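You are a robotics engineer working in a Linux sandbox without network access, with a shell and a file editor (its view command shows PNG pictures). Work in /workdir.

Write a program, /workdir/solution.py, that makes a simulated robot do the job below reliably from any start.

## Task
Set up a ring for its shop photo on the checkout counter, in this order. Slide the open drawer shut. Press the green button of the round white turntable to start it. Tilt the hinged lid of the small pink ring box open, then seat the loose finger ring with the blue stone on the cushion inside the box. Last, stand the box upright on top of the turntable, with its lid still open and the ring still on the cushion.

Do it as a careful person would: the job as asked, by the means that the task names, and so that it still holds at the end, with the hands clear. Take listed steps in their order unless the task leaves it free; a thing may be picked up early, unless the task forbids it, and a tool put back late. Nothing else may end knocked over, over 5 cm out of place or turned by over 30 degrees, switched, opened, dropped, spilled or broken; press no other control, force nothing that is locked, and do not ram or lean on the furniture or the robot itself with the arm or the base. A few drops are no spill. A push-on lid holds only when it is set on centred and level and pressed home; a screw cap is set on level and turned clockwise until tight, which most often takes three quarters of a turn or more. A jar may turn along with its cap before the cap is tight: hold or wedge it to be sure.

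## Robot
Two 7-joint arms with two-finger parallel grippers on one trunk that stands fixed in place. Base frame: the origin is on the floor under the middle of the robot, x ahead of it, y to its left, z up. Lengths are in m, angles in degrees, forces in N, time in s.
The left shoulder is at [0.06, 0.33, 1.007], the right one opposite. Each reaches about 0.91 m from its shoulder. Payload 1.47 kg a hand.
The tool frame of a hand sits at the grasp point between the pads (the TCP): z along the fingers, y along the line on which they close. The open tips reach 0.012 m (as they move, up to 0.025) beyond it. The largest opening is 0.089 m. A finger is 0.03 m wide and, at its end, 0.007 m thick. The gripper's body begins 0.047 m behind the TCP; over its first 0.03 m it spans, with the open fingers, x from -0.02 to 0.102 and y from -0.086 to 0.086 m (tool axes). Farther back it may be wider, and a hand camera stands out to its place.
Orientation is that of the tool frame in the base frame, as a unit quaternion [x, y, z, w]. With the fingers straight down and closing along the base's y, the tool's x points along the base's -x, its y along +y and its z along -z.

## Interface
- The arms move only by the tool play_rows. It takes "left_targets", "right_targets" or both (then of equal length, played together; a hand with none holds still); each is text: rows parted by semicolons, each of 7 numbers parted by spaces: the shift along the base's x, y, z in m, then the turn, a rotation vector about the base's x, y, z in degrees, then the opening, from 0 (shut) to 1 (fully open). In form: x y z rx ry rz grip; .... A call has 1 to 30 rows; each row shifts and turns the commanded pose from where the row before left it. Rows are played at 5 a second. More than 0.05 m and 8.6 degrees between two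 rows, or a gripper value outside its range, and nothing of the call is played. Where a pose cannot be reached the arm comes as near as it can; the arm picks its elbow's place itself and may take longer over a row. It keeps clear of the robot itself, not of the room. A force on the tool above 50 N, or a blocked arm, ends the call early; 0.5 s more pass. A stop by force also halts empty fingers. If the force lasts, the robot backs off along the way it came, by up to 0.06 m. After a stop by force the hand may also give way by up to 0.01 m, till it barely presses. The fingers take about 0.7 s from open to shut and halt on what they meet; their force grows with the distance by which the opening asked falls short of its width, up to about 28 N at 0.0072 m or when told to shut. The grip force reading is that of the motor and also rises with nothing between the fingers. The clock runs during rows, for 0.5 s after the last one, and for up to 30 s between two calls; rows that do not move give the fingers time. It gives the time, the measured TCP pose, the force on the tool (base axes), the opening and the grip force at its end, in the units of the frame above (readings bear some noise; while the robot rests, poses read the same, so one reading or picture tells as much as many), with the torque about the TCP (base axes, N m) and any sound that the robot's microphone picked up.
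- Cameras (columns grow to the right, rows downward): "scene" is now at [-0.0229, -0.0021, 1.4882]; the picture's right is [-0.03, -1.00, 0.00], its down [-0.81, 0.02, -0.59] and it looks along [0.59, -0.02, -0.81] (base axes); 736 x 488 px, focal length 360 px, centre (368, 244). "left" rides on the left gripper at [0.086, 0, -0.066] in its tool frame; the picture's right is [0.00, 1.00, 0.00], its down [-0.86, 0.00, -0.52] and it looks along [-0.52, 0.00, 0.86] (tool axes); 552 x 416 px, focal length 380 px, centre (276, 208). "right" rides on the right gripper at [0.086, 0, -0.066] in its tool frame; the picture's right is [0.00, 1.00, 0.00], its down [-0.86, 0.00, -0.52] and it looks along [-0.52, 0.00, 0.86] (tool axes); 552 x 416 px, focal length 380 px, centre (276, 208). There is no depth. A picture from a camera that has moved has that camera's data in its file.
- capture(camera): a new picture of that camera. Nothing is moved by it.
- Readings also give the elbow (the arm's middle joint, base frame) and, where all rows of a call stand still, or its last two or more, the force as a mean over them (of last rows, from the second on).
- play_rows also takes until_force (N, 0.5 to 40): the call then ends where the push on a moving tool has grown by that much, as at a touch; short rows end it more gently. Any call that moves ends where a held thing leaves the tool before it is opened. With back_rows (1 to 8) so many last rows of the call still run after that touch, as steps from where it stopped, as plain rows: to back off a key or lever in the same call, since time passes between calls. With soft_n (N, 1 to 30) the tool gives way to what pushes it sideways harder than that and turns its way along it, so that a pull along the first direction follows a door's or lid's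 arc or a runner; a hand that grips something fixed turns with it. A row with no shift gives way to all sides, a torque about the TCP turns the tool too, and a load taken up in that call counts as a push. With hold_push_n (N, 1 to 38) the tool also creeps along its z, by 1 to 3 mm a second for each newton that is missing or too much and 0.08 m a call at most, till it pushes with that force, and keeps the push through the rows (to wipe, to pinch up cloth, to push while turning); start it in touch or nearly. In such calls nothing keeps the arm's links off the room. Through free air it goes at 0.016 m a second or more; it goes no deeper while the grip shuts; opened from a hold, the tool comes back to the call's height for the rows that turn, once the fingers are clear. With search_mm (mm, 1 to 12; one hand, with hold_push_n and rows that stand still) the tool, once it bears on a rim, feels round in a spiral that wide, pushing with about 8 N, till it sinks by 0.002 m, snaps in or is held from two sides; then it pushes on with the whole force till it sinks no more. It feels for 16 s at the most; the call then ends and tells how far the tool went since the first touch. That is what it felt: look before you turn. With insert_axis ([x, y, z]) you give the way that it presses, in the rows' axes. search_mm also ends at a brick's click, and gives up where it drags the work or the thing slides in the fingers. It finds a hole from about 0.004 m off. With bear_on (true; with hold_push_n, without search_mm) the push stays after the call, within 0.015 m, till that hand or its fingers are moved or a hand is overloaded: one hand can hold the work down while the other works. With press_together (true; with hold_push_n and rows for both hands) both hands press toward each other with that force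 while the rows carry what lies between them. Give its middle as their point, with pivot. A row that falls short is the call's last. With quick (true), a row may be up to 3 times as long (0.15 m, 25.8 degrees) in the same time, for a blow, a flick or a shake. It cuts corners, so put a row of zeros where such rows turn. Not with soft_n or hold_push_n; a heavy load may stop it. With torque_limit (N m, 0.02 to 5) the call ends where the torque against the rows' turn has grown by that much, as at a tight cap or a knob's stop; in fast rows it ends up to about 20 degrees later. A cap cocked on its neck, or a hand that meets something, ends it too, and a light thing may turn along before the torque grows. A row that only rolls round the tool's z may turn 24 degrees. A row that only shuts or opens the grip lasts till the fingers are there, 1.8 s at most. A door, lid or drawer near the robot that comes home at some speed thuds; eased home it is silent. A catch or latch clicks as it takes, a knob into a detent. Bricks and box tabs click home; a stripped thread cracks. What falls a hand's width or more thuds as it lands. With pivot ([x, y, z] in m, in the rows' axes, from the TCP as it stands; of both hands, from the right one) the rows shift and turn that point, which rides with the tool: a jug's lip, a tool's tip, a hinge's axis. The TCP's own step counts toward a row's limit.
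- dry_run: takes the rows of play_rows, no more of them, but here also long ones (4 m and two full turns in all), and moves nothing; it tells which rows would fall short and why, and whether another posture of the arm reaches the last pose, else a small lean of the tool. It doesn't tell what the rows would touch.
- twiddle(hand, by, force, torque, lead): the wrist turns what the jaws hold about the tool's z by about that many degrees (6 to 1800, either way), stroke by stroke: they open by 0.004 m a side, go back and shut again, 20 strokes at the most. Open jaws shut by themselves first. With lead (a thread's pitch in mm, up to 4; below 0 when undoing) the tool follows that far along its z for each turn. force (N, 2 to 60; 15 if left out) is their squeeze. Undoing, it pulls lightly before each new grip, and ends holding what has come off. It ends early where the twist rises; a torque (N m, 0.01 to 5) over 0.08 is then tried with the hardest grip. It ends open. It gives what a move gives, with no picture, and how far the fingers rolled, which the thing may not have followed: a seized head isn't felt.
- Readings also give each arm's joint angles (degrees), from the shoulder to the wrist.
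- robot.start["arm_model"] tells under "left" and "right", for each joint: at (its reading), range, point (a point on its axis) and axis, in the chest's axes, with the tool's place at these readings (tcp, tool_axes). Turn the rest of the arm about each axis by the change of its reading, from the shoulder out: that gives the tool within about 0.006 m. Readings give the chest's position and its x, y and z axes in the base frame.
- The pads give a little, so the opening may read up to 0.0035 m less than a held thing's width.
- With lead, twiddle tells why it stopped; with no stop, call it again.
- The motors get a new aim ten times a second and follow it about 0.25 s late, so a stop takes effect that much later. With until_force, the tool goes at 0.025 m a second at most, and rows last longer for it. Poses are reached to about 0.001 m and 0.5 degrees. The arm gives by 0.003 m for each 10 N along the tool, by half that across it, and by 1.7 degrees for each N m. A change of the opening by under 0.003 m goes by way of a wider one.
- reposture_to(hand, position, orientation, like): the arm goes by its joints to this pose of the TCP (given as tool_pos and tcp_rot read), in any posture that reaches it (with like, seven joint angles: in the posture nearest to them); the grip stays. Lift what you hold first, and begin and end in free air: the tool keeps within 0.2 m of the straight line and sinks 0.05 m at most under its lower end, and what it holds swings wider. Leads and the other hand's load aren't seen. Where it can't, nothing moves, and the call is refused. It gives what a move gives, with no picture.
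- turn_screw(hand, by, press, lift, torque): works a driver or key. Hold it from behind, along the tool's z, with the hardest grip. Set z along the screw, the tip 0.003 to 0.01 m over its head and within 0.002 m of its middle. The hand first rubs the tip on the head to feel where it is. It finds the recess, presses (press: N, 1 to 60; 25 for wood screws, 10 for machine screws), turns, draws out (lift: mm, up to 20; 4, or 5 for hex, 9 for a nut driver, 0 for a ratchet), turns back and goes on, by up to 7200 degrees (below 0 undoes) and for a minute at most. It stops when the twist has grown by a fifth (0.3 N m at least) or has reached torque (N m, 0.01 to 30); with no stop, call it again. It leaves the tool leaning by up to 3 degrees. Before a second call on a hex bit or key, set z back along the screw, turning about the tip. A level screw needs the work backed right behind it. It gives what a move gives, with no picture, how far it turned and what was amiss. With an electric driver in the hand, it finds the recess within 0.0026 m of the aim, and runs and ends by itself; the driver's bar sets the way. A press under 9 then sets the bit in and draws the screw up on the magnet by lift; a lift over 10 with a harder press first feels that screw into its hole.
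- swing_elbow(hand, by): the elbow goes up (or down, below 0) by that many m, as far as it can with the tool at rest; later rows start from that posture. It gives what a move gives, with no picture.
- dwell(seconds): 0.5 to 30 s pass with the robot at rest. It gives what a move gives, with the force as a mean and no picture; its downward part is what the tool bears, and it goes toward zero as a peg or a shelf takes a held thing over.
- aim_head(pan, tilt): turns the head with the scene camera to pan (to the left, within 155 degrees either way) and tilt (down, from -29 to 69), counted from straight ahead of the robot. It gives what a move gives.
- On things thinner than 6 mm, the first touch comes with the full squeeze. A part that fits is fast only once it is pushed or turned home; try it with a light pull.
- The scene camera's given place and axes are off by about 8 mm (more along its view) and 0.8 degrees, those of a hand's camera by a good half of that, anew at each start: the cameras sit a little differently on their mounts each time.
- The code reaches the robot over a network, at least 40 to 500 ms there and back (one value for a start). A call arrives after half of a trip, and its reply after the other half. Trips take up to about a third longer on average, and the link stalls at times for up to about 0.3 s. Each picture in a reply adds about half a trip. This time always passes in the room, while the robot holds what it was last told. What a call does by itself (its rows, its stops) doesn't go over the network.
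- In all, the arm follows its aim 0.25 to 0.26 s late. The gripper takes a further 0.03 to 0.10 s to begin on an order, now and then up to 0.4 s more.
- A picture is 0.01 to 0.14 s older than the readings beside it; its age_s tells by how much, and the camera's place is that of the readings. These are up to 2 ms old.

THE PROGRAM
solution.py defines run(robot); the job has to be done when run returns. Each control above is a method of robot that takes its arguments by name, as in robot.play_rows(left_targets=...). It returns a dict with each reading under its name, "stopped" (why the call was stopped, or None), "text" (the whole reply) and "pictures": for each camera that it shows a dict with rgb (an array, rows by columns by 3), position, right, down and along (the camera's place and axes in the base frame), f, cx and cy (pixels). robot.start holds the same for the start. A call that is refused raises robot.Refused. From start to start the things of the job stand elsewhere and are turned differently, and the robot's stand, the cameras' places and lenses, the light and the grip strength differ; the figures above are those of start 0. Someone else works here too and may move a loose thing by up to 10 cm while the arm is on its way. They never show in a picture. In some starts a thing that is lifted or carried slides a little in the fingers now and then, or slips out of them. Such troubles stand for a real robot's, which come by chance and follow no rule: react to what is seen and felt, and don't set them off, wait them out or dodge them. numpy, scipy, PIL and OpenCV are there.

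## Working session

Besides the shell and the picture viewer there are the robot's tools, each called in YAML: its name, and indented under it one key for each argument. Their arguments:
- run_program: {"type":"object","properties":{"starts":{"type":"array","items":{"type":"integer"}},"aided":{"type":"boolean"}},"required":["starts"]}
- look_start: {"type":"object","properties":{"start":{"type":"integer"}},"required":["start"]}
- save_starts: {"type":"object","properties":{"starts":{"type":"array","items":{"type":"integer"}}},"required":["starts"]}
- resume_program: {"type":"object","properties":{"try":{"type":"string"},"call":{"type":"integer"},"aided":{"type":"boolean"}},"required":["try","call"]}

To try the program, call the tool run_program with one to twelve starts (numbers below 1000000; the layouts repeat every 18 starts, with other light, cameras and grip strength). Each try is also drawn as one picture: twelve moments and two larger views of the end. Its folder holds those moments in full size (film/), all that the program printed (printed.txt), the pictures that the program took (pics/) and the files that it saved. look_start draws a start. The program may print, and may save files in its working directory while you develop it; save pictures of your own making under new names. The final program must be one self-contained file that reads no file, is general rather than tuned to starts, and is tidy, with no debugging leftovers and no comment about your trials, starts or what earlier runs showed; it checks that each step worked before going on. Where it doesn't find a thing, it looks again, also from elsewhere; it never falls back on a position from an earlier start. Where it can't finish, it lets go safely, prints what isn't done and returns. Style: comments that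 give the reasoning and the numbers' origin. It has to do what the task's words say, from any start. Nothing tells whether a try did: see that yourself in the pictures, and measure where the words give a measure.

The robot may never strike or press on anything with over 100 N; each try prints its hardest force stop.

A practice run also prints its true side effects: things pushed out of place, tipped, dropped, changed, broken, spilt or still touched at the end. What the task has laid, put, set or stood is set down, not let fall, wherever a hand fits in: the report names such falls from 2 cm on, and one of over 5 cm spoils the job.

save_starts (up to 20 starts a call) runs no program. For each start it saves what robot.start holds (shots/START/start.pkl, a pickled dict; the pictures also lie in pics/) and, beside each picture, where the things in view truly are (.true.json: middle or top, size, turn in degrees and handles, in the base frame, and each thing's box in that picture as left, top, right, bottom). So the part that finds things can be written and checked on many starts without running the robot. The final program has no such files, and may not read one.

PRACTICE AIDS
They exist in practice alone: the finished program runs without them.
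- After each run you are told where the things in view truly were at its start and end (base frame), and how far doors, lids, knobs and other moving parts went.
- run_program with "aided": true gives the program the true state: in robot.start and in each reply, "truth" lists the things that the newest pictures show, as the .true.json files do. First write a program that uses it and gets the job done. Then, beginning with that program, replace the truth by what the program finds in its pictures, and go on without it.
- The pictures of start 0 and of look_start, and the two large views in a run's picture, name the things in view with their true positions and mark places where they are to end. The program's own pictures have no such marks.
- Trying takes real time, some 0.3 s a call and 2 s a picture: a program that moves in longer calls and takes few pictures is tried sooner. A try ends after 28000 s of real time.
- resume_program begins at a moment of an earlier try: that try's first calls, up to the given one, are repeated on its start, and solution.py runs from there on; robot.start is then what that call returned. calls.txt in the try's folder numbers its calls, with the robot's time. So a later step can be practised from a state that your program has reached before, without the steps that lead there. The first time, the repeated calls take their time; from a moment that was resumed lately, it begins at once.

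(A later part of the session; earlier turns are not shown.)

```bash
cd /workdir && ls && ls runs | tail -5 && python3 dev/brief.py runs/018_* | head -200
```

```text
dev
pics
runs
shots
solution.py
start0
018_start192
018_start193
018_start194
018_start195
018_start197
## runs/018_start181
| 8s shut_drawer | 50s look_at_button B(0.357,0.138,f13,l0) | 76s move_box w0.0505 touch+15 B(0.407,0.118,f35,l0) | 100s swing_lid w0.0501 5 7 5 edge+19 5 4 5 0 B(0.413,0.124,f34,l58) | 131s swing_lid w0.05 6 5 4 5 5 3 B(0.418,0.129,f35,l95) | 164s R(0.606,-0.082) g90,0 touch+0 w0.0261 touch-0 B(0.418,0.129,f35,l95+R) | 197s stand_box w0.0182 touch+1
## runs/018_start183
| 9s shut_drawer | 54s look_at_button B(0.494,-0.122,f29,l0) | 84s move_box w0.0521 touch+0 B(0.479,-0.080,f29,l0) | 114s swing_lid w0.0503 6 7 6 edge+18 7 6 9 0 B(0.487,-0.075,f29,l58) | 150s swing_lid w0.0499 6 4 5 4 5 0 B(0.492,-0.071,f28,l94) | 187s R(0.530,0.153) g0,10 touch+0 w0.0216 touch+0 B(0.492,-0.071,f28,l94+R) | 220s stand_box w0.018 touch-0
## runs/018_start184
| 8s shut_drawer | 48s look_at_button B(0.378,0.045,f23,l0) | 75s move_box w0.0501 touch+0 B(0.413,0.051,f31,l0) | 98s swing_lid w0.0497 6 6 3 edge+14 6 5 6 1 B(0.420,0.055,f30,l59) | 128s swing_lid w0.0503 6 3 3 4 6 3 B(0.425,0.059,f31,l94) | 161s R(0.415,-0.058) g345,0 touch+0 w0.0218 touch-0 B(0.426,0.059,f30,l94+R) | 189s stand_box w0.0179 touch-0
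## runs/018_start185
| 8s shut_drawer | 50s look_at_button B(0.475,0.100,f67,l0) | 76s move_box w0.0519 touch-0 B(0.463,0.082,f30,l0) | 103s swing_lid w0.0499 5 3 3 edge+35 1 5 3 B(0.463,0.082,f31,l0) | 134s move_box w0.052 touch+1 B(0.462,0.082,f30,l0) | 165s swing_lid w0.05 5 4 5 edge+19 6 4 6 3 B(0.468,0.086,f30,l58) | 195s swing_lid w0.0501 4 3 4 5 6 1 B(0.473,0.089,f31,l95) | 228s R(0.468,-0.042) g30,0 touch+0 w0.0221 touch+0 B(0.473,0.089,f31,l95+R) | 256s stand_box w0.0179 touch+3
## runs/018_start187
| 9s shut_drawer | 49s look_at_button B(0.452,-0.087,f79,l0) | 77s move_box w0.05 touch+0 B(0.428,0.030,f32,l0) | 103s swing_lid w0.0502 6 5 5 edge+15 2 4 6 0 B(0.436,0.034,f31,l58) | 136s swing_lid w0.0501 5 6 5 6 3 2 B(0.442,0.038,f31,l94) | 171s R(0.371,-0.070) g15,0 touch+0 w0.0216 touch+1 B(0.442,0.038,f31,l94+R) | 201s stand_box w0.0184 touch+1
## runs/018_start189
| 9s shut_drawer | 53s look_at_button B(0.376,0.151,f112,l0) | 82s move_box w0.052 touch+0 B(0.429,-0.072,f29,l0) | 117s swing_lid w0.0498 6 6 2 edge+7 7 -0 B(0.430,-0.072,f29,l0) | 148s move_box w0.0518 touch+0 B(0.427,-0.083,f29,l0) | 181s swing_lid w0.0498 5 6 3 edge+19 6 6 6 1 B(0.432,-0.080,f28,l57) | 214s swing_lid w0.0498 6 5 2 7 6 2 B(0.438,-0.077,f28,l94) | 249s R(0.405,0.037) g60,0 touch+0 w0.022 touch-0 B(0.438,-0.077,f28,l94+R) | 279s stand_box w0.018 touch+0
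## runs/018_start190
| 8s shut_drawer | 48s look_at_button B(0.475,0.051,f26,l0) | 75s move_box w0.0501 touch-0 B(0.478,0.048,f30,l0) | 97s swing_lid w0.0499 5 5 4 edge+20 6 4 5 1 B(0.487,0.051,f30,l58) | 127s swing_lid w0.0501 5 4 6 5 5 4 B(0.492,0.054,f31,l94) | 160s R(0.511,-0.149) g90,0 touch+0 w0.0214 touch+0 B(0.492,0.054,f31,l95+R) | 190s stand_box w0.0179 touch+0
## runs/018_start192
| 8s shut_drawer | 49s look_at_button B(0.534,-0.054,f56,l0) | 77s move_box w0.0499 touch-0 B(0.514,0.167,f30,l0) | 102s swing_lid w0.0501 3 5 3 edge-3 4 0 B(0.514,0.166,f30,l0) | 129s move_box w0.0518 touch+1 B(0.513,0.168,f31,l0) | 159s swing_lid w0.0502 5 4 4 edge+3 6 1 B(0.515,0.167,f30,l0) | 185s move_box w0.052 touch+0 B(0.514,0.166,f31,l0) | 215s swing_lid w0.0503 4 4 5 edge-5 5 2 B(0.516,0.166,f30,l0) | 242s move_box w0.0521 touch-0 B(0.515,0.167,f31,l0) | 273s swing_lid w0.0501 4 5 3 edge+6 6 2 B(0.514,0.165,f30,l0) | 299s move_box w0.0517 touch-0 B(0.514,0.166,f30,l0) | 329s swing_lid w0.0498 4 4 5 edge-2 4 1 B(0.516,0.166,f30,l0) | 357s move_box w0.052 touch-1 B(0.514,0.167,f30,l0) | 388s swing_lid w0.0502 5 4 3 edge+4 8 1 B(0.515,0.168,f30,l0) | 414s move_box w0.052 touch-1 B(0.514,0.167,f31,l0) | 445s swing_lid w0.0501 4 4 5 edge-4 2 2 B(0.515,0.166,f30,l0) | 471s move_box w0.0522 touch-1 B(0.515,0.166,f31,l0) | 502s swing_lid w0.0501 4 2 2 edge+3 5 3 B(0.516,0.164,f30,l0) | 529s move_box w0.0521 touch+0 B(0.515,0.166,f30,l0) | 560s swing_lid w0.0501 4 5 4 edge-3 4 0 B(0.516,0.166,f30,l0) | 586s move_box w0.0521 touch+14 B(0.517,0.165,f31,l0) | 616s swing_lid w0.05 4 3 3 edge+6 6 0 B(0.520,0.161,f32,l0) | 642s move_box w0.052 touch-0 B(0.516,0.166,f30,l0) | 672s swing_lid w0.05 3 4 4 edge-3 6 1 B(0.518,0.166,f30,l0) | 699s move_box w0.052 touch+0 B(0.515,0.166,f31,l0) |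 730s swing_lid w0.0498 4 3 3 edge+4 5 3 B(0.518,0.167,f30,l0) | 757s move_box w0.0522 touch+0 B(0.514,0.165,f31,l0) | 787s swing_lid w0.0499 6 4 4 1 B(0.514,0.164,f31,l0) | 812s move_box w0.0519 touch+5 B(0.515,0.165,f30,l0) | 842s swing_lid w0.0499 5 edge-2 4 3 5 4 B(0.516,0.164,f30,l0) | 869s move_box w0.0522 touch+15 B(0.512,0.168,f31,l0) | 898s swing_lid w0.0499 3 edge-3 3 5 4 2 B(0.513,0.167,f30,l0) | 924s move_box w0.0518 touch-0 B(0.515,0.165,f31,l0) | 954s swing_lid w0.0501 4 edge+5 5 2 7 3 B(0.516,0.164,f31,l0) | 981s move_box w0.0518 touch+0 B(0.515,0.166,f31,l0) | 1012s swing_lid w0.05 3 edge-3 4 4 12 2 B(0.516,0.166,f30,l0) | 1038s move_box w0.052 touch+0 B(0.515,0.166,f31,l0) | 1068s swing_lid w0.0498 4 edge+2 0 9 2 B(0.517,0.167,f30,l0) | 1093s move_box w0.0519 touch+14 B(0.515,0.166,f31,l0) | 1122s swing_lid w0.05 4 4 5 edge-1 4 0 B(0.516,0.166,f30,l0) | 1149s move_box w0.0523 touch+3 B(0.515,0.165,f31,l0) | 1180s swing_lid w0.0501 6 4 3 edge+3 4 1 | 1201s let_go !!1204:fell short
## runs/018_start193
| 8s shut_drawer | 49s look_at_button B(0.494,0.126,f123,l0) | 74s move_box w0.0498 touch-1 B(0.463,0.080,f30,l0) | 102s swing_lid w0.0498 6 5 4 edge+8 6 1 B(0.466,0.080,f30,l0) | 129s move_box w0.0522 touch+10 B(0.463,0.078,f31,l0) | 159s swing_lid w0.0499 6 4 4 edge+17 4 5 5 -0 B(0.469,0.082,f31,l56) | 188s swing_lid w0.0502 5 4 4 4 6 3 B(0.476,0.086,f30,l94) | 222s R(0.609,-0.129) g90,0 touch+0 w0.0258 touch+0 B(0.476,0.086,f30,l94+R) | 252s stand_box w0.0179 touch+7
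## runs/018_start194
| 9s shut_drawer | 57s look_at_button B(0.402,0.096,f35,l0) | 90s move_box w0.0498 touch+0 B(0.412,0.101,f32,l0) | 117s swing_lid w0.0499 4 5 3 edge+9 5 3 B(0.413,0.102,f31,l0) | 152s move_box w0.0523 touch+3 B(0.413,0.100,f31,l0) | 186s swing_lid w0.0501 5 4 5 edge+19 5 5 5 1 B(0.418,0.103,f31,l59) | 224s swing_lid w0.05 5 5 5 6 6 0 B(0.424,0.107,f31,l95) | 264s R(0.546,-0.092) g75,0 touch+0 w0.022 touch-1 B(0.424,0.107,f31,l95+R) | 301s stand_box w0.0177 touch+2
## runs/018_start195
| 8s shut_drawer | 50s look_at_button B(0.587,-0.034,f33,l0) | 77s move_box w0.0 B(0.585,0.029,f33,l0) | 100s move_box w0.05 touch+0 B(0.513,0.051,f31,l0) | 124s swing_lid w0.0499 5 7 5 edge+13 5 5 5 2 B(0.521,0.056,f30,l60) | 156s swing_lid w0.0499 5 4 5 6 3 B(0.525,0.058,f31,l95) | 188s R(0.454,-0.047) g15,0 touch+0 w0.0216 touch+0 B(0.525,0.058,f31,l95+R) | 217s stand_box w0.0179 touch+0
## runs/018_start197
| 9s shut_drawer | 58s look_at_button B(0.528,0.100,f104,l0) | 90s move_box w0.0519 touch+3 B(0.513,0.020,f25,l0) | 126s swing_lid w0.0502 6 8 4 edge+18 3 5 2 2 B(0.521,0.023,f25,l60) | 165s swing_lid w0.0502 6 4 6 7 3 B(0.527,0.026,f25,l93) | 203s R(0.496,-0.155) g0,0 touch+0 w0.0218 touch+0 B(0.527,0.026,f25,l93+R) | 238s stand_box w0.018 touch+2
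```

```bash
cd /workdir && sed -n 1,520p dev/final.py
```

```text
"""Set up a ring for its shop photo.

Shut the drawer, start the turntable, open the ring box, seat the ring and stand the box on the
turntable. The head camera gives the rough layout; the right hand's camera measures each thing just
before it is touched. The right arm does the work while the left one stays out of the way.

Lengths are in m, angles in degrees, forces in N. A heading is an angle about the base's z, from x.
"""
from collections import namedtuple
from contextlib import suppress

import cv2
import numpy as np
from scipy.ndimage import map_coordinates
from scipy.optimize import least_squares, minimize
from scipy.spatial.transform import Rotation

UP = np.array([0.0, 0.0, 1.0])

# Heights and sizes of the shop's things, as measured on them. The cameras give no depth, so these
# turn pixels into places; where each thing stands is always taken from the pictures.
COUNTER = 0.86
SLAB = 0.03              # thickness of the counter top
OVERHANG = 0.018         # of the counter top, over the shut drawer's front
DRAWER_RIM = 0.82
PLATE_TOP = 0.91
PLATE_RADIUS = 0.098
BUTTON_HEIGHT = 0.88
BOX_WIDTH = 0.050        # along the hinge
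BOX_DEPTH = 0.052
BASE_HEIGHT = 0.022      # the cushion is flush with the top of the base
HINGE_HEIGHT = 0.023
LID_HEIGHT = 0.0184
BOX_ROUNDING = 0.0058
LID_STOP = 95
RING_RADIUS = 0.010      # to the middle of the band
RING_MIDDLE = 0.004      # height at which the band shows when the ring lies flat

# The robot, from its description and its arm model.
FULL = 0.0888                                  # the largest opening
FINGER = 0.015                                 # half a finger's width
CAMERA = np.array([0.086, 0.0, -0.066])        # in the tool frame
CAMERA_TILT = 31                               # the tool's tilt at which the camera looks straight down
SHOULDERS = {"left": np.array([0.06, 0.33, 1.007]), "right": np.array([0.06, -0.33, 1.007])}

# With the TCP this high the fingertips clear the open lid (0.935) and the rubber stamp (0.938).
TRAVEL = 0.98
# Camera heights over the counter. From WIDE the fingers clear everything on it; CLOSE gives 0.5 mm a pixel.
WIDE, CLOSE = 0.30, 0.235
# Parked here the hands are off the counter and out of the head camera's view of the work.
PARKED = {"left": ([0.25, 0.50, 1.15], -60), "right": ([0.25, -0.42, 1.15], 90)}

Ring = namedtuple("Ring", "centre stone")


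class Trouble(Exception):
    """A step of the job cannot be finished."""


# ---------------------------------------------------------------------------------------- geometry

def wrap(angle):
    return (angle + 180) % 360 - 180


def level(heading):
    """The level unit vector with this heading."""
    heading = np.radians(heading)
    return np.stack([np.cos(heading), np.sin(heading), np.zeros_like(heading)], axis=-1)


def heading_of(vector):
    return np.degrees(np.arctan2(vector[1], vector[0]))


def at(point, z):
    return np.array([point[0], point[1], z])


def apart(points, point):
    """Distance as seen from above."""
    return np.linalg.norm((np.asarray(points) - point)[..., :2], axis=-1)


def grid(xs, ys, z):
    x, y = np.meshgrid(xs, ys, indexing="ij")
    return np.stack([x, y, np.full_like(x, z)], axis=-1)


def patch(centre, half, step):
    """A level square of points round a centre."""
    offsets = step * np.arange(-round(half / step), round(half / step) + 1)
    return grid(centre[0] + offsets, centre[1] + offsets, centre[2])


def radii(half, step):
    return np.linalg.norm(patch(np.zeros(3), half, step), axis=-1)


def tool_axes(heading, tilt):
    """The tool frame with level jaws, its camera side toward heading and the fingers tilted that way from straight down."""
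    ahead, sine, cosine = level(heading), np.sin(np.radians(tilt)), np.cos(np.radians(tilt))
    x, z = cosine * ahead + sine * UP, sine * ahead - cosine * UP
    return np.column_stack([x, np.cross(z, x), z])


def tip_reach(opening):
    """How far the fingertips lie beyond the TCP: they swing on 0.055 m links, from 0.012 m open to 0.025 m shut."""
    return np.sqrt(0.055 ** 2 - (opening / 2 - 0.009) ** 2) - 0.030


def tcp_for(tip, heading, tilt, opening, across=0.0):
    """The TCP that puts the fingertips' end, at the tool's x = across, on a point."""
    return tip - tool_axes(heading, tilt) @ [across, 0, tip_reach(opening)]


def finger_points(opening, side, margin=0.0):
    """Points on a finger (tool frame), which thickens from 0.007 m at its end to the body's span 0.06 m higher up."""
    profile = [(-margin, -margin), (0.007 + margin, -margin), (0.014 + margin, 0.025), (0.028, 0.04), (0.042, 0.06), (-margin, 0.04)]
    return np.array([(x, side * (opening / 2 + out), tip_reach(opening) - back)
                     for x in (-FINGER - margin, 0, FINGER + margin) for out, back in profile])


def hand_points(tcp, heading, tilt, opening):
    """Points on both fingers and under the camera: the parts of the hand that come near things."""
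    camera = [(x, y, -0.047) for x in (0.05, 0.075, 0.102) for y in (-0.025, 0.025)]
    points = np.concatenate([finger_points(opening, -1), finger_points(opening, 1), camera])
    return tcp + points @ tool_axes(heading, tilt).T


class Box:
    """The ring box: the middle of its underside, the heading of the side opposite the hinge, the lid's angle."""

    def __init__(self, centre, front, lid):
        self.centre, self.front, self.lid = centre, front, lid
        self.ahead, self.side = level(front), level(front + 90)
        self.hinge = centre - self.ahead * BOX_DEPTH / 2 + UP * HINGE_HEIGHT
        self.cushion = centre + UP * BASE_HEIGHT

    def lid_axes(self, lid):
        """From the hinge toward the lid's free edge, and from its rim toward its top."""
        sine, cosine = np.sin(np.radians(lid)), np.cos(np.radians(lid))
        return np.array([self.ahead * cosine + UP * sine, UP * cosine - self.ahead * sine])

    def corners(self, inset=0.0):
        lid = [(along, up) for along in (inset, BOX_DEPTH - inset) for up in (inset, LID_HEIGHT - inset)]
        base = [(along, up - HINGE_HEIGHT) for along in (inset, BOX_DEPTH - inset) for up in (inset, BASE_HEIGHT - inset)]
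        outline = self.hinge + np.concatenate([lid @ self.lid_axes(self.lid), base @ self.lid_axes(0)])
        across = self.side * (BOX_WIDTH / 2 - inset)
        return np.concatenate([outline + across, outline - across])

    def distance(self, points):
        """About how far points lie outside the box; below zero inside it."""
        offset = points - self.hinge
        beside = np.abs(offset @ self.side) - BOX_WIDTH / 2
        base = np.maximum(np.abs(offset @ self.ahead - BOX_DEPTH / 2) - BOX_DEPTH / 2, offset @ UP)
        half = np.array([BOX_DEPTH, LID_HEIGHT]) / 2
        lid = (np.abs(offset @ self.lid_axes(self.lid).T - half) - half).max(axis=-1)
        return np.maximum(beside, np.minimum(base, lid))


# ------------------------------------------------------------------------------------------ seeing

class View:
    """A picture with its camera. Colours are log ratios, which exposure and shadow hardly change."""

    def __init__(self, picture):
        self.axes = np.array([picture["right"], picture["down"], picture["along"]], float)
        self.position = np.array(picture["position"], float)
        self.focal = picture["f"]
        self.centre = np.array([picture["cx"], picture["cy"]]) - 0.5
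        self.rgb = cv2.GaussianBlur(np.asarray(picture["rgb"], np.float32), (0, 0), 0.8)
        logs = np.log(self.rgb + 30)      # the offset keeps the grain of dark parts out of the ratios
        self.light = logs.mean(axis=2)
        self.red = logs[..., 0] - logs[..., 1]
        self.blue = logs[..., 2] - logs[..., 1]
        self.white = self.light - 2 * np.abs(self.red)
        # Wood, its glare and grey things all lie near blue = -0.75 red; the box lies about 0.3 above that line.
        self.pink = self.blue + 0.75 * self.red
        self.pink -= np.median(self.pink)
        # Where an outline may be cut off: at the picture's border, and at whatever is covered later.
        self.covered = np.pad(np.zeros(np.subtract(self.pink.shape, 4), np.uint8), 2, constant_values=1)

    def project(self, points):
        local = (points - self.position) @ self.axes.T
        return local[..., :2] / np.maximum(local[..., 2:], 1e-3) * self.focal + self.centre

    def cast(self, pixel, z):
        """Where a pixel's ray meets the height z."""
        ray = np.append((pixel - self.centre) / self.focal, 1) @ self.axes
        return self.position + ray * (z - self.position[2]) / ray[2]

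    def sample(self, image, points, outside=0.0):
        pixels = self.project(points)
        return map_coordinates(image, [pixels[..., 1], pixels[..., 0]], order=1, cval=outside)

    def pixel_size(self, z):
        return (self.position[2] - z) / self.focal

    def paint(self, mask, solid):
        """Set the pixels that a convex solid covers."""
        cv2.fillConvexPoly(mask, cv2.convexHull(self.project(solid).round().astype(np.int32)), 1)


def mean_over(image, kernel):
    return cv2.filter2D(image.astype(np.float32), -1, (kernel / kernel.sum()).astype(np.float32))


def morph(image, operation, rows, columns):
    return cv2.morphologyEx(image.astype(np.uint8), operation, np.ones((rows, columns), np.uint8))


def peak(score):
    return np.unravel_index(score.argmax(), score.shape)


def blobs(mask, least):
    """The (column, row) pixels of each connected part of at least that area."""
    count, labels, stats, _ = cv2.connectedComponentsWithStats(mask.astype(np.uint8))
    return [np.argwhere(labels == k)[:, ::-1] for k in range(1, count) if stats[k, cv2.CC_STAT_AREA] >= least]


def find_mount_error(view, tcp, rotation, opening):
    """How far the hand camera sits from its given place (camera axes), from where it sees the black fingertips.

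    Returns the shift and the contrast across the fitted outline.
    """
    # Edges of a fingertip, measured on the gripper (tool frame, y from the pad), and the way out of the finger.
    edges = [((0.016, 0.0053, 0.0100), (0.016, 0.0025, 0.0100), 8, (0, 0, 1)),
             ((0.016, 0.0063, 0.0080), (0.016, 0.0063, -0.0040), 14, (0, 1, 0)),
             ((0.011, -0.0004, 0.0113), (-0.010, -0.0004, 0.0113), 14, (0, -1, 0)),
             ((-0.0135, -0.0004, 0.0073), (-0.0135, -0.0004, -0.0027), 8, (0, -1, 0))]
    points = np.concatenate([np.linspace(start, end, count) for start, end, count, _ in edges]) + [0, opening / 2, 0]
    outward = np.concatenate([np.tile(way, (count, 1)) for _, _, count, way in edges])
    points, outward = (np.concatenate([half, half * [1, -1, 1]]) @ rotation.T for half in (points, outward))

    def contrast(shifts, image, reach):
        seen = tcp + points - (shifts @ view.axes)[..., None, :]
        return np.tanh(view.sample(image, seen + reach * outward) - view.sample(image, seen - reach * outward)).mean(axis=-1)

    # Three times the stated error of the mount, which is larger along the view.
    across, along = np.arange(-0.012, 0.0121, 0.001), np.arange(-0.021, 0.0211, 0.003)
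    shifts = np.stack(np.meshgrid(across, across, along), axis=-1).reshape(-1, 3)
    start = shifts[contrast(shifts, cv2.GaussianBlur(view.light, (0, 0), 2), 0.001).argmax()]
    fit = minimize(lambda shift: -contrast(shift, view.light, 0.0004), start, method="Nelder-Mead",
                   options=dict(initial_simplex=np.vstack([start, start + 0.001 * np.eye(3)]), xatol=2e-5))
    return fit.x, -fit.fun


def find_counter_edge(view):
    """The x of the counter's front edge: the step from the pale cabinet to dark red wood."""
    xs = np.arange(0.2, 0.8, 0.002)
    woody = view.sample(3 * view.red - view.light, grid(xs, np.arange(-0.45, 0.5, 0.01), COUNTER - SLAB), np.nan)
    step = np.convolve(np.median(np.nan_to_num(woody[10:] - woody[:-10]), axis=1), np.ones(9) / 9, "same")
    return xs[5 + step.argmax()] if step.max() > 0.4 else None


def find_open_drawer(view, edge):
    """The middle of the open drawer's front, from the yellow pine that shows before the counter; None if none shows."""
    xs, ys = edge - np.arange(0.025, 0.36, 0.003), np.arange(-0.6, 0.6, 0.003)
    blue = view.sample(view.blue, grid(xs, ys, DRAWER_RIM), np.nan)
    pine = morph(blue < np.nanpercentile(blue[:5], 70) - 0.12, cv2.MORPH_OPEN, 3, 3)
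    across = np.nonzero(pine[:5].any(axis=0))[0]
    if len(across) < 12:
        return None
    depth = np.argmin(pine[:, across[0]:across[-1]].sum(axis=1) >= 4)
    return np.array([xs[depth] - 0.018, (ys[across[0]] + ys[across[-1]]) / 2, DRAWER_RIM])     # the front is 0.018 m thick


def find_button(view, turntable):
    """The green spot on the turntable's rim. The green keys of other devices lie much farther from it."""
    green = np.minimum(-view.red, -view.blue) > 0.13
    spots = [view.cast(pixels.mean(axis=0), BUTTON_HEIGHT) for pixels in sorted(blobs(green, 3), key=len, reverse=True)]
    return next((spot for spot in spots if abs(apart(spot, turntable) - PLATE_RADIUS) < 0.035), None)


def spot_turntable(view, edge):
    """Roughly where the turntable and its button are: the best white disc that has a green spot on its rim."""
    plan = grid(np.arange(edge, edge + 0.7, 0.005), np.arange(-0.7, 0.7, 0.005), PLATE_TOP)
    white, r = view.sample(view.white, plan, np.median(view.white)), radii(0.15, 0.005)
    all_white = cv2.erode(cv2.blur(white, (5, 5)), (r < 0.075).astype(np.uint8))
    disc = all_white + mean_over(white, r < 0.1) - 2 * mean_over(white, (r > 0.105) & (r < 0.15))
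    while disc.max() > 1.0:       # half of what white on this dark wood gives
        centre = plan[peak(disc)]
        button = find_button(view, centre)
        if button is not None:
            return centre, button
        disc[apart(plan, centre) < 0.1] = 0
    return None


def find_turntable(view, near):
    """The middle of the plate, from its rim in a picture from above."""
    plan, r = patch(at(near, PLATE_TOP), 0.2, 0.001), radii(0.105, 0.001) - PLATE_RADIUS
    white = view.sample(view.white, plan, np.median(view.white))
    rim = mean_over(white, (r > -0.005) & (r < 0)) - mean_over(white, (r > 0) & (r < 0.005))
    rim[apart(plan, near) > 0.095] = 0
    return plan[peak(rim)] if rim.max() > 0.4 else None


def find_tick(view, turntable):
    """The heading of the black mark near the plate's rim."""
    headings = np.arange(360.0)
    light = view.sample(view.light, turntable + level(headings) * np.linspace(0.080, 0.090, 6)[:, None, None]).mean(axis=0)
    dark = np.minimum(np.roll(light, 7), np.roll(light, -7)) - light
    return headings[dark.argmax()] if dark.max() > 0.06 else None


def fit_box(view, pixels, floor):
    """The upright box whose outline fits these pixels best, and the mean misfit in mm.

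    Each tangent to the pixels spans a plane with the camera, and the box has to touch that plane.
    Where the outline is cut off, the box may reach beyond it.
    """
    ways = level(np.arange(0, 360, 7.5))[:, :2]
    extents = (pixels - view.centre) @ ways.T
    columns, rows = pixels[extents.argmax(axis=0)].T
    cut = view.covered[rows, columns] > 0
    if cut.mean() > 0.6:
        return None, np.inf
    normals = np.column_stack([ways, -(extents.max(axis=0) + 0.3) / view.focal]) @ view.axes
    normals /= np.linalg.norm(normals, axis=1, keepdims=True)

    def model(x, y, front, lid=0.0):
        return Box(np.array([x, y, floor]), front, lid)

    def misfit(pose):
        beyond = 1000 * (((model(*pose).corners(BOX_ROUNDING) - view.position) @ normals.T).max(axis=0) + BOX_ROUNDING)
        return np.where(cut & (beyond > 0), 0.02 * beyond, beyond)

    x, y, _ = view.cast(pixels.mean(axis=0), floor + 0.03)
    guesses = [(x, y, front) for front in range(0, 180, 45)]
    guesses += [(x, y, front, lid) for front in range(0, 360, 60) for lid in (45, LID_STOP)]
    fits = [least_squares(misfit, guess, x_scale=[0.001, 0.001, 2, 2][:len(guess)], loss="soft_l1", f_scale=0.5, max_nfev=25)
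            for guess in guesses]
    # A lid fitted as barely open only soaks up noise: such a box counts as shut.
    best = min((fit for fit in fits if len(fit.x) == 3 or 12 < fit.x[3] < LID_STOP + 12), key=lambda fit: np.abs(fit.fun).mean())
    return model(*best.x), np.abs(best.fun).sum() / np.count_nonzero(~cut)


def find_box(view, floor=COUNTER):
    """The ring box standing at the height floor. Other pink or red things don't have its size and shape."""
    pixel = view.pixel_size(floor)
    least, gap = (0.014 / pixel) ** 2, int(0.008 / pixel) + 1
    pink = np.zeros(view.pink.shape, bool)
    for columns, rows in (pixels.T for pixels in blobs(morph(view.pink > 0.17, cv2.MORPH_OPEN, 3, 3), least)):
        # Its reflection in the varnish is paler than the box, and the red ink pad is stronger.
        pink[rows, columns] = 0.21 < np.median(view.pink[rows, columns]) < 0.5
    groups = blobs(morph(pink, cv2.MORPH_DILATE, gap, gap), least)            # an open lid can show apart from the base
    fits = [fit_box(view, group[pink[group[:, 1], group[:, 0]]], floor) for group in groups]
    box, misfit = min(fits, key=lambda fit: fit[1], default=(None, np.inf))
    return box if misfit < 0.5 + 600 * pixel else None


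def follow_box(view, box):
    """The open box, found again near where it was by its white cushion in the pink rim; the lid may be hidden."""
    plan, offsets = patch(box.cushion, 0.045, 0.0005), patch(np.zeros(3), 0.035, 0.0005)
    square = np.maximum(np.abs(offsets @ box.ahead), np.abs(offsets @ box.side))
    colour = view.sample(view.pink + view.red, plan)
    score = mean_over(colour, (square > 0.0205) & (square < 0.024)) - mean_over(colour, (square > 0.016) & (square < 0.0195))
    score[apart(plan, box.centre) > 0.02] = 0
    return Box(at(plan[peak(score)], box.centre[2]), box.front, box.lid) if score.max() > 0.3 else None


def find_base_edge(view):
    """With the lid between the fingers, the picture's row at which the base's lower front edge shows."""
    column, row = view.centre.astype(int)
    pink = np.median(view.pink[row - 120:row + 60, column - 40:column + 40], axis=1, keepdims=True) > 0.22
    return morph(pink, cv2.MORPH_OPEN, 15, 1).argmax()


def find_ring(view, near, half, possible=None):
    """The ring lying flat within half of a point: a thin, dark and golden circle on plain ground."""
    step = 0.001 if half > 0.06 else 0.0005
    plan = patch(near + UP * RING_MIDDLE, half + 0.021, step)
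    light, blue = (view.sample(image, plan, np.nan) for image in (view.light, view.blue))
    # A black-hat keeps what is darker than its surroundings and thinner than 0.01 m, and so drops glare and shadow.
    disc = (radii(0.005, step) < 0.0051).astype(np.uint8)
    dark, gold = (cv2.morphologyEx(np.nan_to_num(image), cv2.MORPH_BLACKHAT, disc) for image in (light + blue, blue))
    band = np.minimum(dark + 2 * gold, 0.8)
    offsets = patch(np.zeros(3), 0.021, step)
    r, sector = np.linalg.norm(offsets, axis=-1), np.arctan2(offsets[..., 1], offsets[..., 0]) // (np.pi / 4) % 8
    circle = np.exp(-((r - RING_RADIUS) / 0.0015) ** 2)
    # The weaker sectors count, so that a mere arc fails; the weakest may hold a highlight.
    score = np.sort([mean_over(band, circle * (sector == k)) for k in range(8)], axis=0)[1:6].mean(axis=0)
    score -= mean_over(band, (r > 0.016) & (r < 0.021)) + mean_over(band, r < 0.005) / 2
    score *= (mean_over(np.isfinite(light), r < 0.013) > 0.99) & (mean_over(gold, circle) > 0.05) & (apart(plan, near) < half)
    if possible:
        score *= possible(plan)
    if score.max() < 0.28:      # a ring scores about 0.5; wood grain and the edges of other things stay under 0.25
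        return None
    centre, headings = plan[peak(score)], np.arange(0.0, 360, 5)
    stone = view.sample(view.blue - view.red, centre + level(headings) * np.linspace(0.012, 0.015, 4)[:, None, None])
    return Ring(centre - UP * RING_MIDDLE, headings[stone.mean(axis=0).argmax()])


def bare_wood(view, edge):
    """The pixels that show the bare counter. Glare is missed, but it lies elsewhere in the next picture."""
    warm = np.log((view.rgb[..., 0] + 6) / (view.rgb[..., 1] + 6))        # a small offset, so shadows stay wood
    counter = view.sample(warm, grid(np.arange(edge, edge + 0.5, 0.01), np.arange(-0.7, 0.7, 0.01), COUNTER), np.nan)
    return (warm > 0.45 * np.nanpercentile(counter, 75)) & (view.pink > -0.09) & (view.pink < 0.15)


class Space:
    """Where the hand may go. A point is free if some picture shows bare counter behind it."""

    MARGIN = 0.012      # more room than this is as good as any

    def __init__(self, edge, turntable):
        self.edge, self.turntable, self.views = edge, turntable, []

    def add(self, view, box=None, doubt=0.0):
        """Take in a picture whose camera may be off by doubt."""
        band = int(0.006 / view.pixel_size(COUNTER)) | 1
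        free = morph(bare_wood(view, self.edge), cv2.MORPH_CLOSE, band, band)
        # The turntable, the box and the thin ring are known by their shapes, so they needn't block what is above them.
        rim = self.turntable + level(np.arange(0.0, 360, 10)) * (PLATE_RADIUS + 0.012)
        view.paint(free, np.concatenate([rim, rim - UP * (PLATE_TOP - COUNTER)]))
        if box:
            view.paint(free, box.corners(-0.004))
        free[view.covered > 0] = 0
        self.views.append((view, cv2.distanceTransform(free, cv2.DIST_L2, 3), doubt))

    def crowding(self, points, box=None, ring=None):
        """A cost that grows by 1 for each point that touches something, and by less for each that comes near."""
        room = np.where(points[:, 0] < self.edge + 0.02, self.MARGIN, 0.0)
        for view, distance, doubt in self.views:
            depth = (points - view.position) @ view.axes[2]
            room = np.maximum(room, view.sample(distance, points) * depth / view.focal - doubt)
        room = np.minimum(room, np.maximum(apart(points, self.turntable) - PLATE_RADIUS - 0.006, points[:, 2] - PLATE_TOP))
        if box:
            room = np.minimum(room, box.distance(points))
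        if ring:
            room = np.minimum(room, np.maximum(apart(points, ring.centre) - 0.015, points[:, 2] - ring.centre[2] - 0.006))
        return np.sum((1 - np.clip(room / self.MARGIN, 0, 1)) ** 2)


# ------------------------------------------------------------------------------------------ moving

class Hand:
    """One arm, with its jaws always level. Rows are relative, so the commanded pose is tracked here."""

    def __init__(self, robot, name, readings):
        self.robot, self.name, self.readings = robot, name, readings
        self.opening = FULL
        self.mount_error, self.mount_contrast = np.zeros(3), 0.0
        # The last joint tells which way round the wrist is wound, which the quaternion doesn't.
        roll = self.read("joint angles")[6]
        self.heading = self.bearing(self.read("tool_pos")) + (roll if name == "left" else -roll)
        self.take_measured_pose()

    def read(self, key):
        return np.array(self.readings[f"{self.name}_{key}"])

    def take_measured_pose(self):
        self.position, self.rotation = self.read("tool_pos"), Rotation.from_quat(self.read("tcp_rot")).as_matrix()
        self.heading += wrap(heading_of(self.rotation[:, 1]) + 90 - self.heading)
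        self.tilt = np.degrees(np.arctan2(self.rotation[2, 0], -self.rotation[2, 2]))

    def bearing(self, position):
        return heading_of(position - SHOULDERS[self.name])

    def reaches(self, position, heading, tilt):
        """Whether the wrist, 0.247 m behind the TCP and set off by 0.076 m, is 0.03 m inside its reach and clear of its roll's stop."""
        fingers = tool_axes(heading, tilt)[:, 2]
        wrist = position - 0.247 * fingers - SHOULDERS[self.name]
        stretch = np.hypot(np.linalg.norm(np.cross(wrist, fingers)) - 0.076, wrist @ fingers)
        return stretch < 0.618 and abs(wrap(heading - self.bearing(position))) < 155

    def play(self, poses, **options):
        """Go through (position, heading, tilt) poses, five a second. Returns why the arm stopped, or None."""
        for first in range(0, len(poses), 30):
            rows = []
            for position, heading, tilt in poses[first:first + 30]:
                rotation = tool_axes(heading, tilt)
                turn = Rotation.from_matrix(rotation @ self.rotation.T).as_rotvec(degrees=True)
                rows.append(" ".join(f"{value:.5f}" for value in (*(position - self.position), *turn, self.opening / FULL)))
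                self.position, self.rotation, self.heading, self.tilt = position, rotation, heading, tilt
            self.readings = self.robot.play_rows(**{f"{self.name}_targets": "; ".join(rows)}, **options)
            if self.readings["stopped"]:
                self.take_measured_pose()
                return self.readings["stopped"]
        if np.linalg.norm(self.read("tool_pos") - self.position) > 0.012:
            self.take_measured_pose()
            return "fell short"
        return None

    def move(self, position, heading=None, tilt=None, speed=0.2, rest=1, **options):
        """A straight move that eases in and out, then rest rows for the arm to catch up with its aim."""
        position = np.asarray(position, float)
        bearing = self.bearing(position)
        # The wrist's roll is in mid range when the heading equals the bearing, so never turn through the opposite one.
        turn = 0 if heading is None else bearing + wrap(heading - bearing) - self.heading
        lean = 0 if tilt is None else tilt - self.tilt
        shift = position - self.position
        count = int(np.ceil(5 * max(np.linalg.norm(shift) / speed, np.hypot(turn, lean) / 36))) + 2     # 7.2 of the 8.6 degrees a row
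        pace = np.minimum(np.minimum(np.arange(1, count + 1), np.arange(count, 0, -1)), 3)
        poses = [(self.position + part * shift, self.heading + part * turn, self.tilt + part * lean)
                 for part in np.cumsum(pace) / pace.sum()]
        return self.play(poses + poses[-1:] * rest, **options)

    def rise(self, z=TRAVEL):
        return self.move(at(self.position, z), speed=0.1) if self.position[2] < z - 0.005 else None

    def travel(self, position, heading, tilt, rest=1):
        """Up, then across over the low things to a pose at or above the travel height."""
        stopped = self.rise() or self.move(at(position, max(position[2], TRAVEL)), heading, tilt, rest=rest)
        self.take_measured_pose()       # in free air, so the next move makes up for any error
        return stopped

    def lift_elbow(self):
        """Turns of the hand make the elbow drift sideways and in the end down; put it back on top, the tool staying."""
        joints = self.read("joint angles").tolist()
        if abs(joints[2]) > 20:
            joints[0], joints[2], joints[4] = self.bearing(self.position), 0, 0
            with suppress(self.robot.Refused):
                self.readings = self.robot.reposture_to(hand=self.name, position=self.position.tolist(), like=joints,
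                                                        orientation=Rotation.from_matrix(self.rotation).as_quat().tolist())

    def feel_down(self, z, force, speed=0.025):
```

```bash
cd /workdir && sed -n 520,800p dev/final.py
```

```text
    def feel_down(self, z, force, speed=0.025):
        """Sink to the height z, but no farther than a touch. Returns whether it ended early."""
        return bool(self.move(at(self.position, z), speed=speed, rest=2, until_force=force))

    def grip(self, opening):
        self.opening = opening
        self.readings = self.robot.play_rows(**{f"{self.name}_targets": f"0 0 0 0 0 0 {opening / FULL:.4f}"})
        return self.read("width")

    def mean_force(self):
        self.readings = self.robot.dwell(seconds=0.6)
        return self.read("mean force")

    def look(self):
        """A picture from the hand camera, whose place is calibrated on the open fingers until they have shown clearly."""
        view = View(self.robot.capture(camera=self.name)["pictures"][self.name])
        tcp, rotation, width = self.read("tool_pos"), Rotation.from_quat(self.read("tcp_rot")).as_matrix(), self.read("width")
        if self.mount_contrast < 0.55 and self.opening == FULL:
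            error, contrast = find_mount_error(view, tcp, rotation, width)
            if contrast > self.mount_contrast:
                self.mount_error, self.mount_contrast = error, contrast
        view.position += self.mount_error @ view.axes
        for side in (-1, 1):
            view.paint(view.covered, tcp + finger_points(width, side, margin=0.002) @ rotation.T)
        return view

    def look_down_on(self, target, height):
        """Look straight down on a point from that height over the counter, or from as near as the arm reaches."""
        heading = self.bearing(target)
        position = at(target, COUNTER + height) - tool_axes(heading, CAMERA_TILT) @ CAMERA
        while not self.reaches(position, heading, CAMERA_TILT):
            position -= level(heading) * 0.01
        self.travel(position, heading, CAMERA_TILT, rest=3)
        self.lift_elbow()
        return self.look()

    def park(self):
        self.travel(*PARKED[self.name], 0)


# ----------------------------------------------------------------------------------------- the job

class Job:
    STEPS = ["shut the drawer", "start the turntable", "open the lid", "seat the ring", "stand the box on the turntable"]

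    def __init__(self, robot):
        self.robot = robot
        self.hand = Hand(robot, "right", robot.start)
        self.steps_done = 0
        self.edge = self.drawer = self.button = self.space = self.overview = None
        self.box = self.ring = None       # as last seen
        self.front = None                 # where the shut box is believed to open
        self.barred = []                  # ring grasps on which a finger met something

    def do(self):
        Hand(self.robot, "left", self.robot.start).park()
        self.hand.park()
        self.survey()
        self.shut_drawer()
        self.steps_done = 1
        self.map_counter()
        self.start_turntable()
        self.steps_done = 2
        self.set_up_box()
        self.hand.park()

    # -- finding things

    def head_view(self):
        return View(self.robot.capture(camera="scene")["pictures"]["scene"])

    def survey(self):
        """Find the counter, the turntable and the drawer with the head camera, turning the head until all show."""
        for pan, tilt in ((0, 50), (20, 45), (-20, 45), (0, 60), (0, 35)):
            self.robot.aim_head(pan=pan, tilt=tilt)
            view = self.head_view()
            edge = find_counter_edge(view)
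            found = None if edge is None else spot_turntable(view, edge)
            if found:
                self.overview, self.space, self.button = view, Space(edge, found[0]), found[1]
                self.edge, self.drawer = edge, find_open_drawer(view, edge)
                if self.drawer is not None:
                    return
        raise Trouble("the open drawer wasn't found" if self.space else "the turntable wasn't found")

    def on_counter(self, points):
        """Where a loose ring can lie: on the counter, off the turntable and outside the box."""
        possible = (points[..., 0] > self.space.edge) & (apart(points, self.space.turntable) > PLATE_RADIUS)
        return possible & (self.box.distance(points) > 0) if self.box else possible

    def inspect(self, target, height=WIDE):
        """Look down on a place and note the free room there. Returns the picture and the box and loose ring in it."""
        view = self.hand.look_down_on(target, height)
        box = find_box(view)
        self.box = box or self.box
        ring = find_ring(view, view.cast(view.centre, COUNTER), 0.85 * height, self.on_counter)
        self.ring = ring or self.ring
        self.space.add(view, box)
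        return view, box, ring

    def places(self, near):
        """Where to look for a thing: first at near, then outward over the counter in steps of half a picture."""
        turntable = self.space.turntable
        lattice = grid(self.space.edge + np.array([0.11, 0.33]), turntable[1] + np.arange(-0.45, 0.3, 0.18), COUNTER)
        return [near] + sorted(lattice.reshape(-1, 3), key=lambda place: apart(place, near))

    def measure_turntable(self):
        """Find the plate's middle from straight above. Returns the picture."""
        for offset in ((0, 0, 0), (0, 0.08, 0), (0, -0.08, 0), (-0.08, 0, 0), (0.08, 0, 0)):
            target = self.space.turntable + offset
            for _ in range(2):
                view = self.hand.look_down_on(target, WIDE + 0.03)
                centre = find_turntable(view, target)
                if centre is None:
                    break
                if apart(centre, target) < 0.02:      # from farther aside the white flank would blur the rim
                    self.space.turntable = centre
                    return view
                target = centre
        raise Trouble("the hand camera doesn't find the turntable")

    def map_counter(self):
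        """Measure the turntable and look over the counter in front of it, where the box will be opened."""
        rough = self.space.turntable
        self.hand.opening = FULL
        view = self.measure_turntable()
        self.space.add(view)
        # The turntable ties the head camera's picture to the better calibrated hand camera.
        correction = self.space.turntable - rough
        self.overview.position += correction
        self.button += correction
        self.box = find_box(self.overview)
        self.space.add(self.overview, self.box, doubt=0.006)
        for side in (0.1, -0.12):
            self.inspect(np.array([self.space.edge + 0.12, self.space.turntable[1] + side, COUNTER]))

    def look_at_box(self):
        """Measure the box from close above, searching for it if it has moved. Returns it and the ring on its cushion."""
        near = self.box.centre if self.box else at(self.space.turntable - [0.2, 0, 0], COUNTER)
        self.hand.opening = FULL
        for index, place in enumerate([near] + self.places(near)):
            close = index == 0 and self.box is not None
            view, box, _ = self.inspect(place, CLOSE if close else WIDE)
            if box and not (close and apart(box.centre, place) < 0.03):
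                view, box, _ = self.inspect(box.centre, CLOSE)
            if box:
                return box, find_ring(view, box.cushion, 0.03) if box.lid > 45 else None
        raise Trouble("the ring box isn't to be seen upright on the counter")

    def look_at_ring(self):
        near = self.ring.centre if self.ring else at(self.space.turntable, COUNTER)
        self.hand.opening = FULL
        for place in self.places(near):
            _, _, ring = self.inspect(place)
            if ring and apart(ring.centre, place) > 0.06:
                _, _, ring = self.inspect(ring.centre)
            if ring:
                return ring
        raise Trouble("the ring isn't to be seen on the counter")

    # -- the drawer and the button

    def shut_drawer(self):
        """Push the drawer home with the shut fingertips, beside its handle, which is 0.12 m wide."""
        hand = self.hand
        hand.opening = 0
        for attempt in range(3):
            # The head camera can be 0.03 m off, so come down well before the front, and by touch.
            tip = np.array([self.drawer[0] - 0.045 - 0.02 * attempt, self.drawer[1] - 0.11, DRAWER_RIM - 0.035])
            start = tcp_for(tip, 180, -10, 0)
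            hand.travel(start, 180, -10)
            hand.move(start + UP * 0.055, speed=0.12)
            if hand.feel_down(start[2], 5):
                continue
            # The hand leans back as it goes, so that its body stays off the overhanging top. It eases the drawer
            # home; 15 N is well over the runners' drag.
            lean = at([max(self.edge - 0.04, tip[0] + 0.02), tip[1]], tip[2])
            home = hand.move(tcp_for(lean, 180, -35, 0), 180, -35, speed=0.025, until_force=15)
            home = home or hand.move(hand.position + [0.11, 0, 0], speed=0.025, until_force=15)
            face = (hand.position + hand.rotation @ [-FINGER, 0, tip_reach(0)])[0]
            hand.move(hand.position - [0.05, 0, 0])
            hand.move(at(hand.position, 1.03), 180, 0)
            still_open = find_open_drawer(self.head_view(), self.edge)
            if home and still_open is None and face > self.edge - 0.025:
                self.space.edge = face - OVERHANG
                return
            if still_open is not None:
                self.drawer[0] = still_open[0]
        raise Trouble("the drawer doesn't shut")

    def plate_turns(self):
        """Whether the plate's mark moves between two pictures about a second apart."""
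        for _ in range(3):
            before = find_tick(self.measure_turntable(), self.space.turntable)
            self.hand.mean_force()
            after = find_tick(self.hand.look(), self.space.turntable)
            if before is not None and after is not None:
                return abs(wrap(after - before)) > 5
        raise Trouble("the mark on the turntable can't be made out")

    def look_at_button(self):
        outward = heading_of(self.button - self.space.turntable)
        for aside in (0, 25, -25):
            view, _, _ = self.inspect(self.space.turntable + level(outward + aside) * (PLATE_RADIUS + 0.06), CLOSE + 0.02)
            button = find_button(view, self.space.turntable)
            if button is not None:
                self.button = button
                return
        raise Trouble("the green button wasn't found")

    def start_turntable(self):
        """Press the button with the leading corner of the shut fingertips; never while the plate already turns."""
        hand, tilt = self.hand, 25        # the lean keeps the fingers above the tips off the plate's rim
        for force in (6, 6, 9, 12):       # the button needs only a few N, and much more would shove the turntable
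            self.look_at_button()
            heading = heading_of(self.space.turntable - self.button)
            start = tcp_for(self.button - level(heading) * 0.017 + UP * 0.001, heading, tilt, 0, FINGER)
            if self.box and self.box.distance(hand_points(start, heading, tilt, 0)).min() < 0.006:
                self.move_box(self.look_at_box()[0])
                continue
            hand.opening = 0
            hand.travel(start, heading, tilt)
            hand.move(start + UP * 0.04, speed=0.1)
            if not hand.feel_down(start[2], 4):
                hand.move(start + level(heading) * 0.025, speed=0.012, until_force=force)
                hand.move(start)
            hand.rise()
            hand.opening = FULL
            if self.plate_turns():
                return
        raise Trouble("the turntable doesn't start")

    # -- the box and the ring

    def set_up_box(self):
        """Look at the box and do whatever it needs next, so that a slip or a moved thing only costs a round."""
        for _ in range(20):
            box, seated = self.look_at_box()
            # Short of its stop the lid would give way when the box is carried by it.
            if box.lid < LID_STOP - 9:
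                self.steps_done = 2
                self.open_lid(box)
            elif seated is None or apart(seated.centre, box.centre) > 0.007:      # beyond that the stone overhangs the cushion
                self.steps_done = 3
                self.seat_ring(box, seated)
            else:
                self.steps_done = 4
                if self.stand_box(box):
                    self.steps_done = 5
                    return
        raise Trouble("too many attempts")

    def facing(self):
        """The way the open box should face: the arm then reaches both it and the turntable from behind the lid."""
        return self.hand.bearing(self.space.turntable)

    def opening_tilt(self, centre, front, least):
        """The farthest back that the hand can lean at the lid, which leaves it the most room to tilt forward."""
        return next((tilt for tilt in range(least, 20, 2) if self.hand.reaches(at(centre, COUNTER + 0.052), front, tilt)), 20)

    def free_spot(self, near, radius, away_from=None):
        """A place in front of the turntable, well inside the counter's edge, with bare wood all round it."""
        around = np.concatenate([level(np.arange(0.0, 360, 30)) * radius * part for part in (0.5, 1)]) + UP * 0.003

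        def cost(spot):
            near_other = 0 if away_from is None else max(0, 0.11 - apart(spot, away_from))
            lean = self.opening_tilt(spot, self.facing(), -22)
            return self.space.crowding(spot + around) + 150 * near_other + 0.05 * lean + 4 * apart(spot, near)

        spots = grid(self.space.edge + np.array([0.08, 0.095]), self.space.turntable[1] + np.arange(-0.13, 0.101, 0.01), COUNTER)
        return min(spots.reshape(-1, 3), key=cost)

    def set_down(self, floor_z, opening):
        """Lower what is held till it bears, at about the TCP height floor_z, then let go and rise."""
        hand = self.hand
        if hand.read("width") > 0.01:
            if hand.position[2] > floor_z + 0.03:
                hand.feel_down(floor_z + 0.015, 3)
            hand.feel_down(floor_z - 0.008, 3, speed=0.012)
        hand.grip(opening)
        hand.rise()
```

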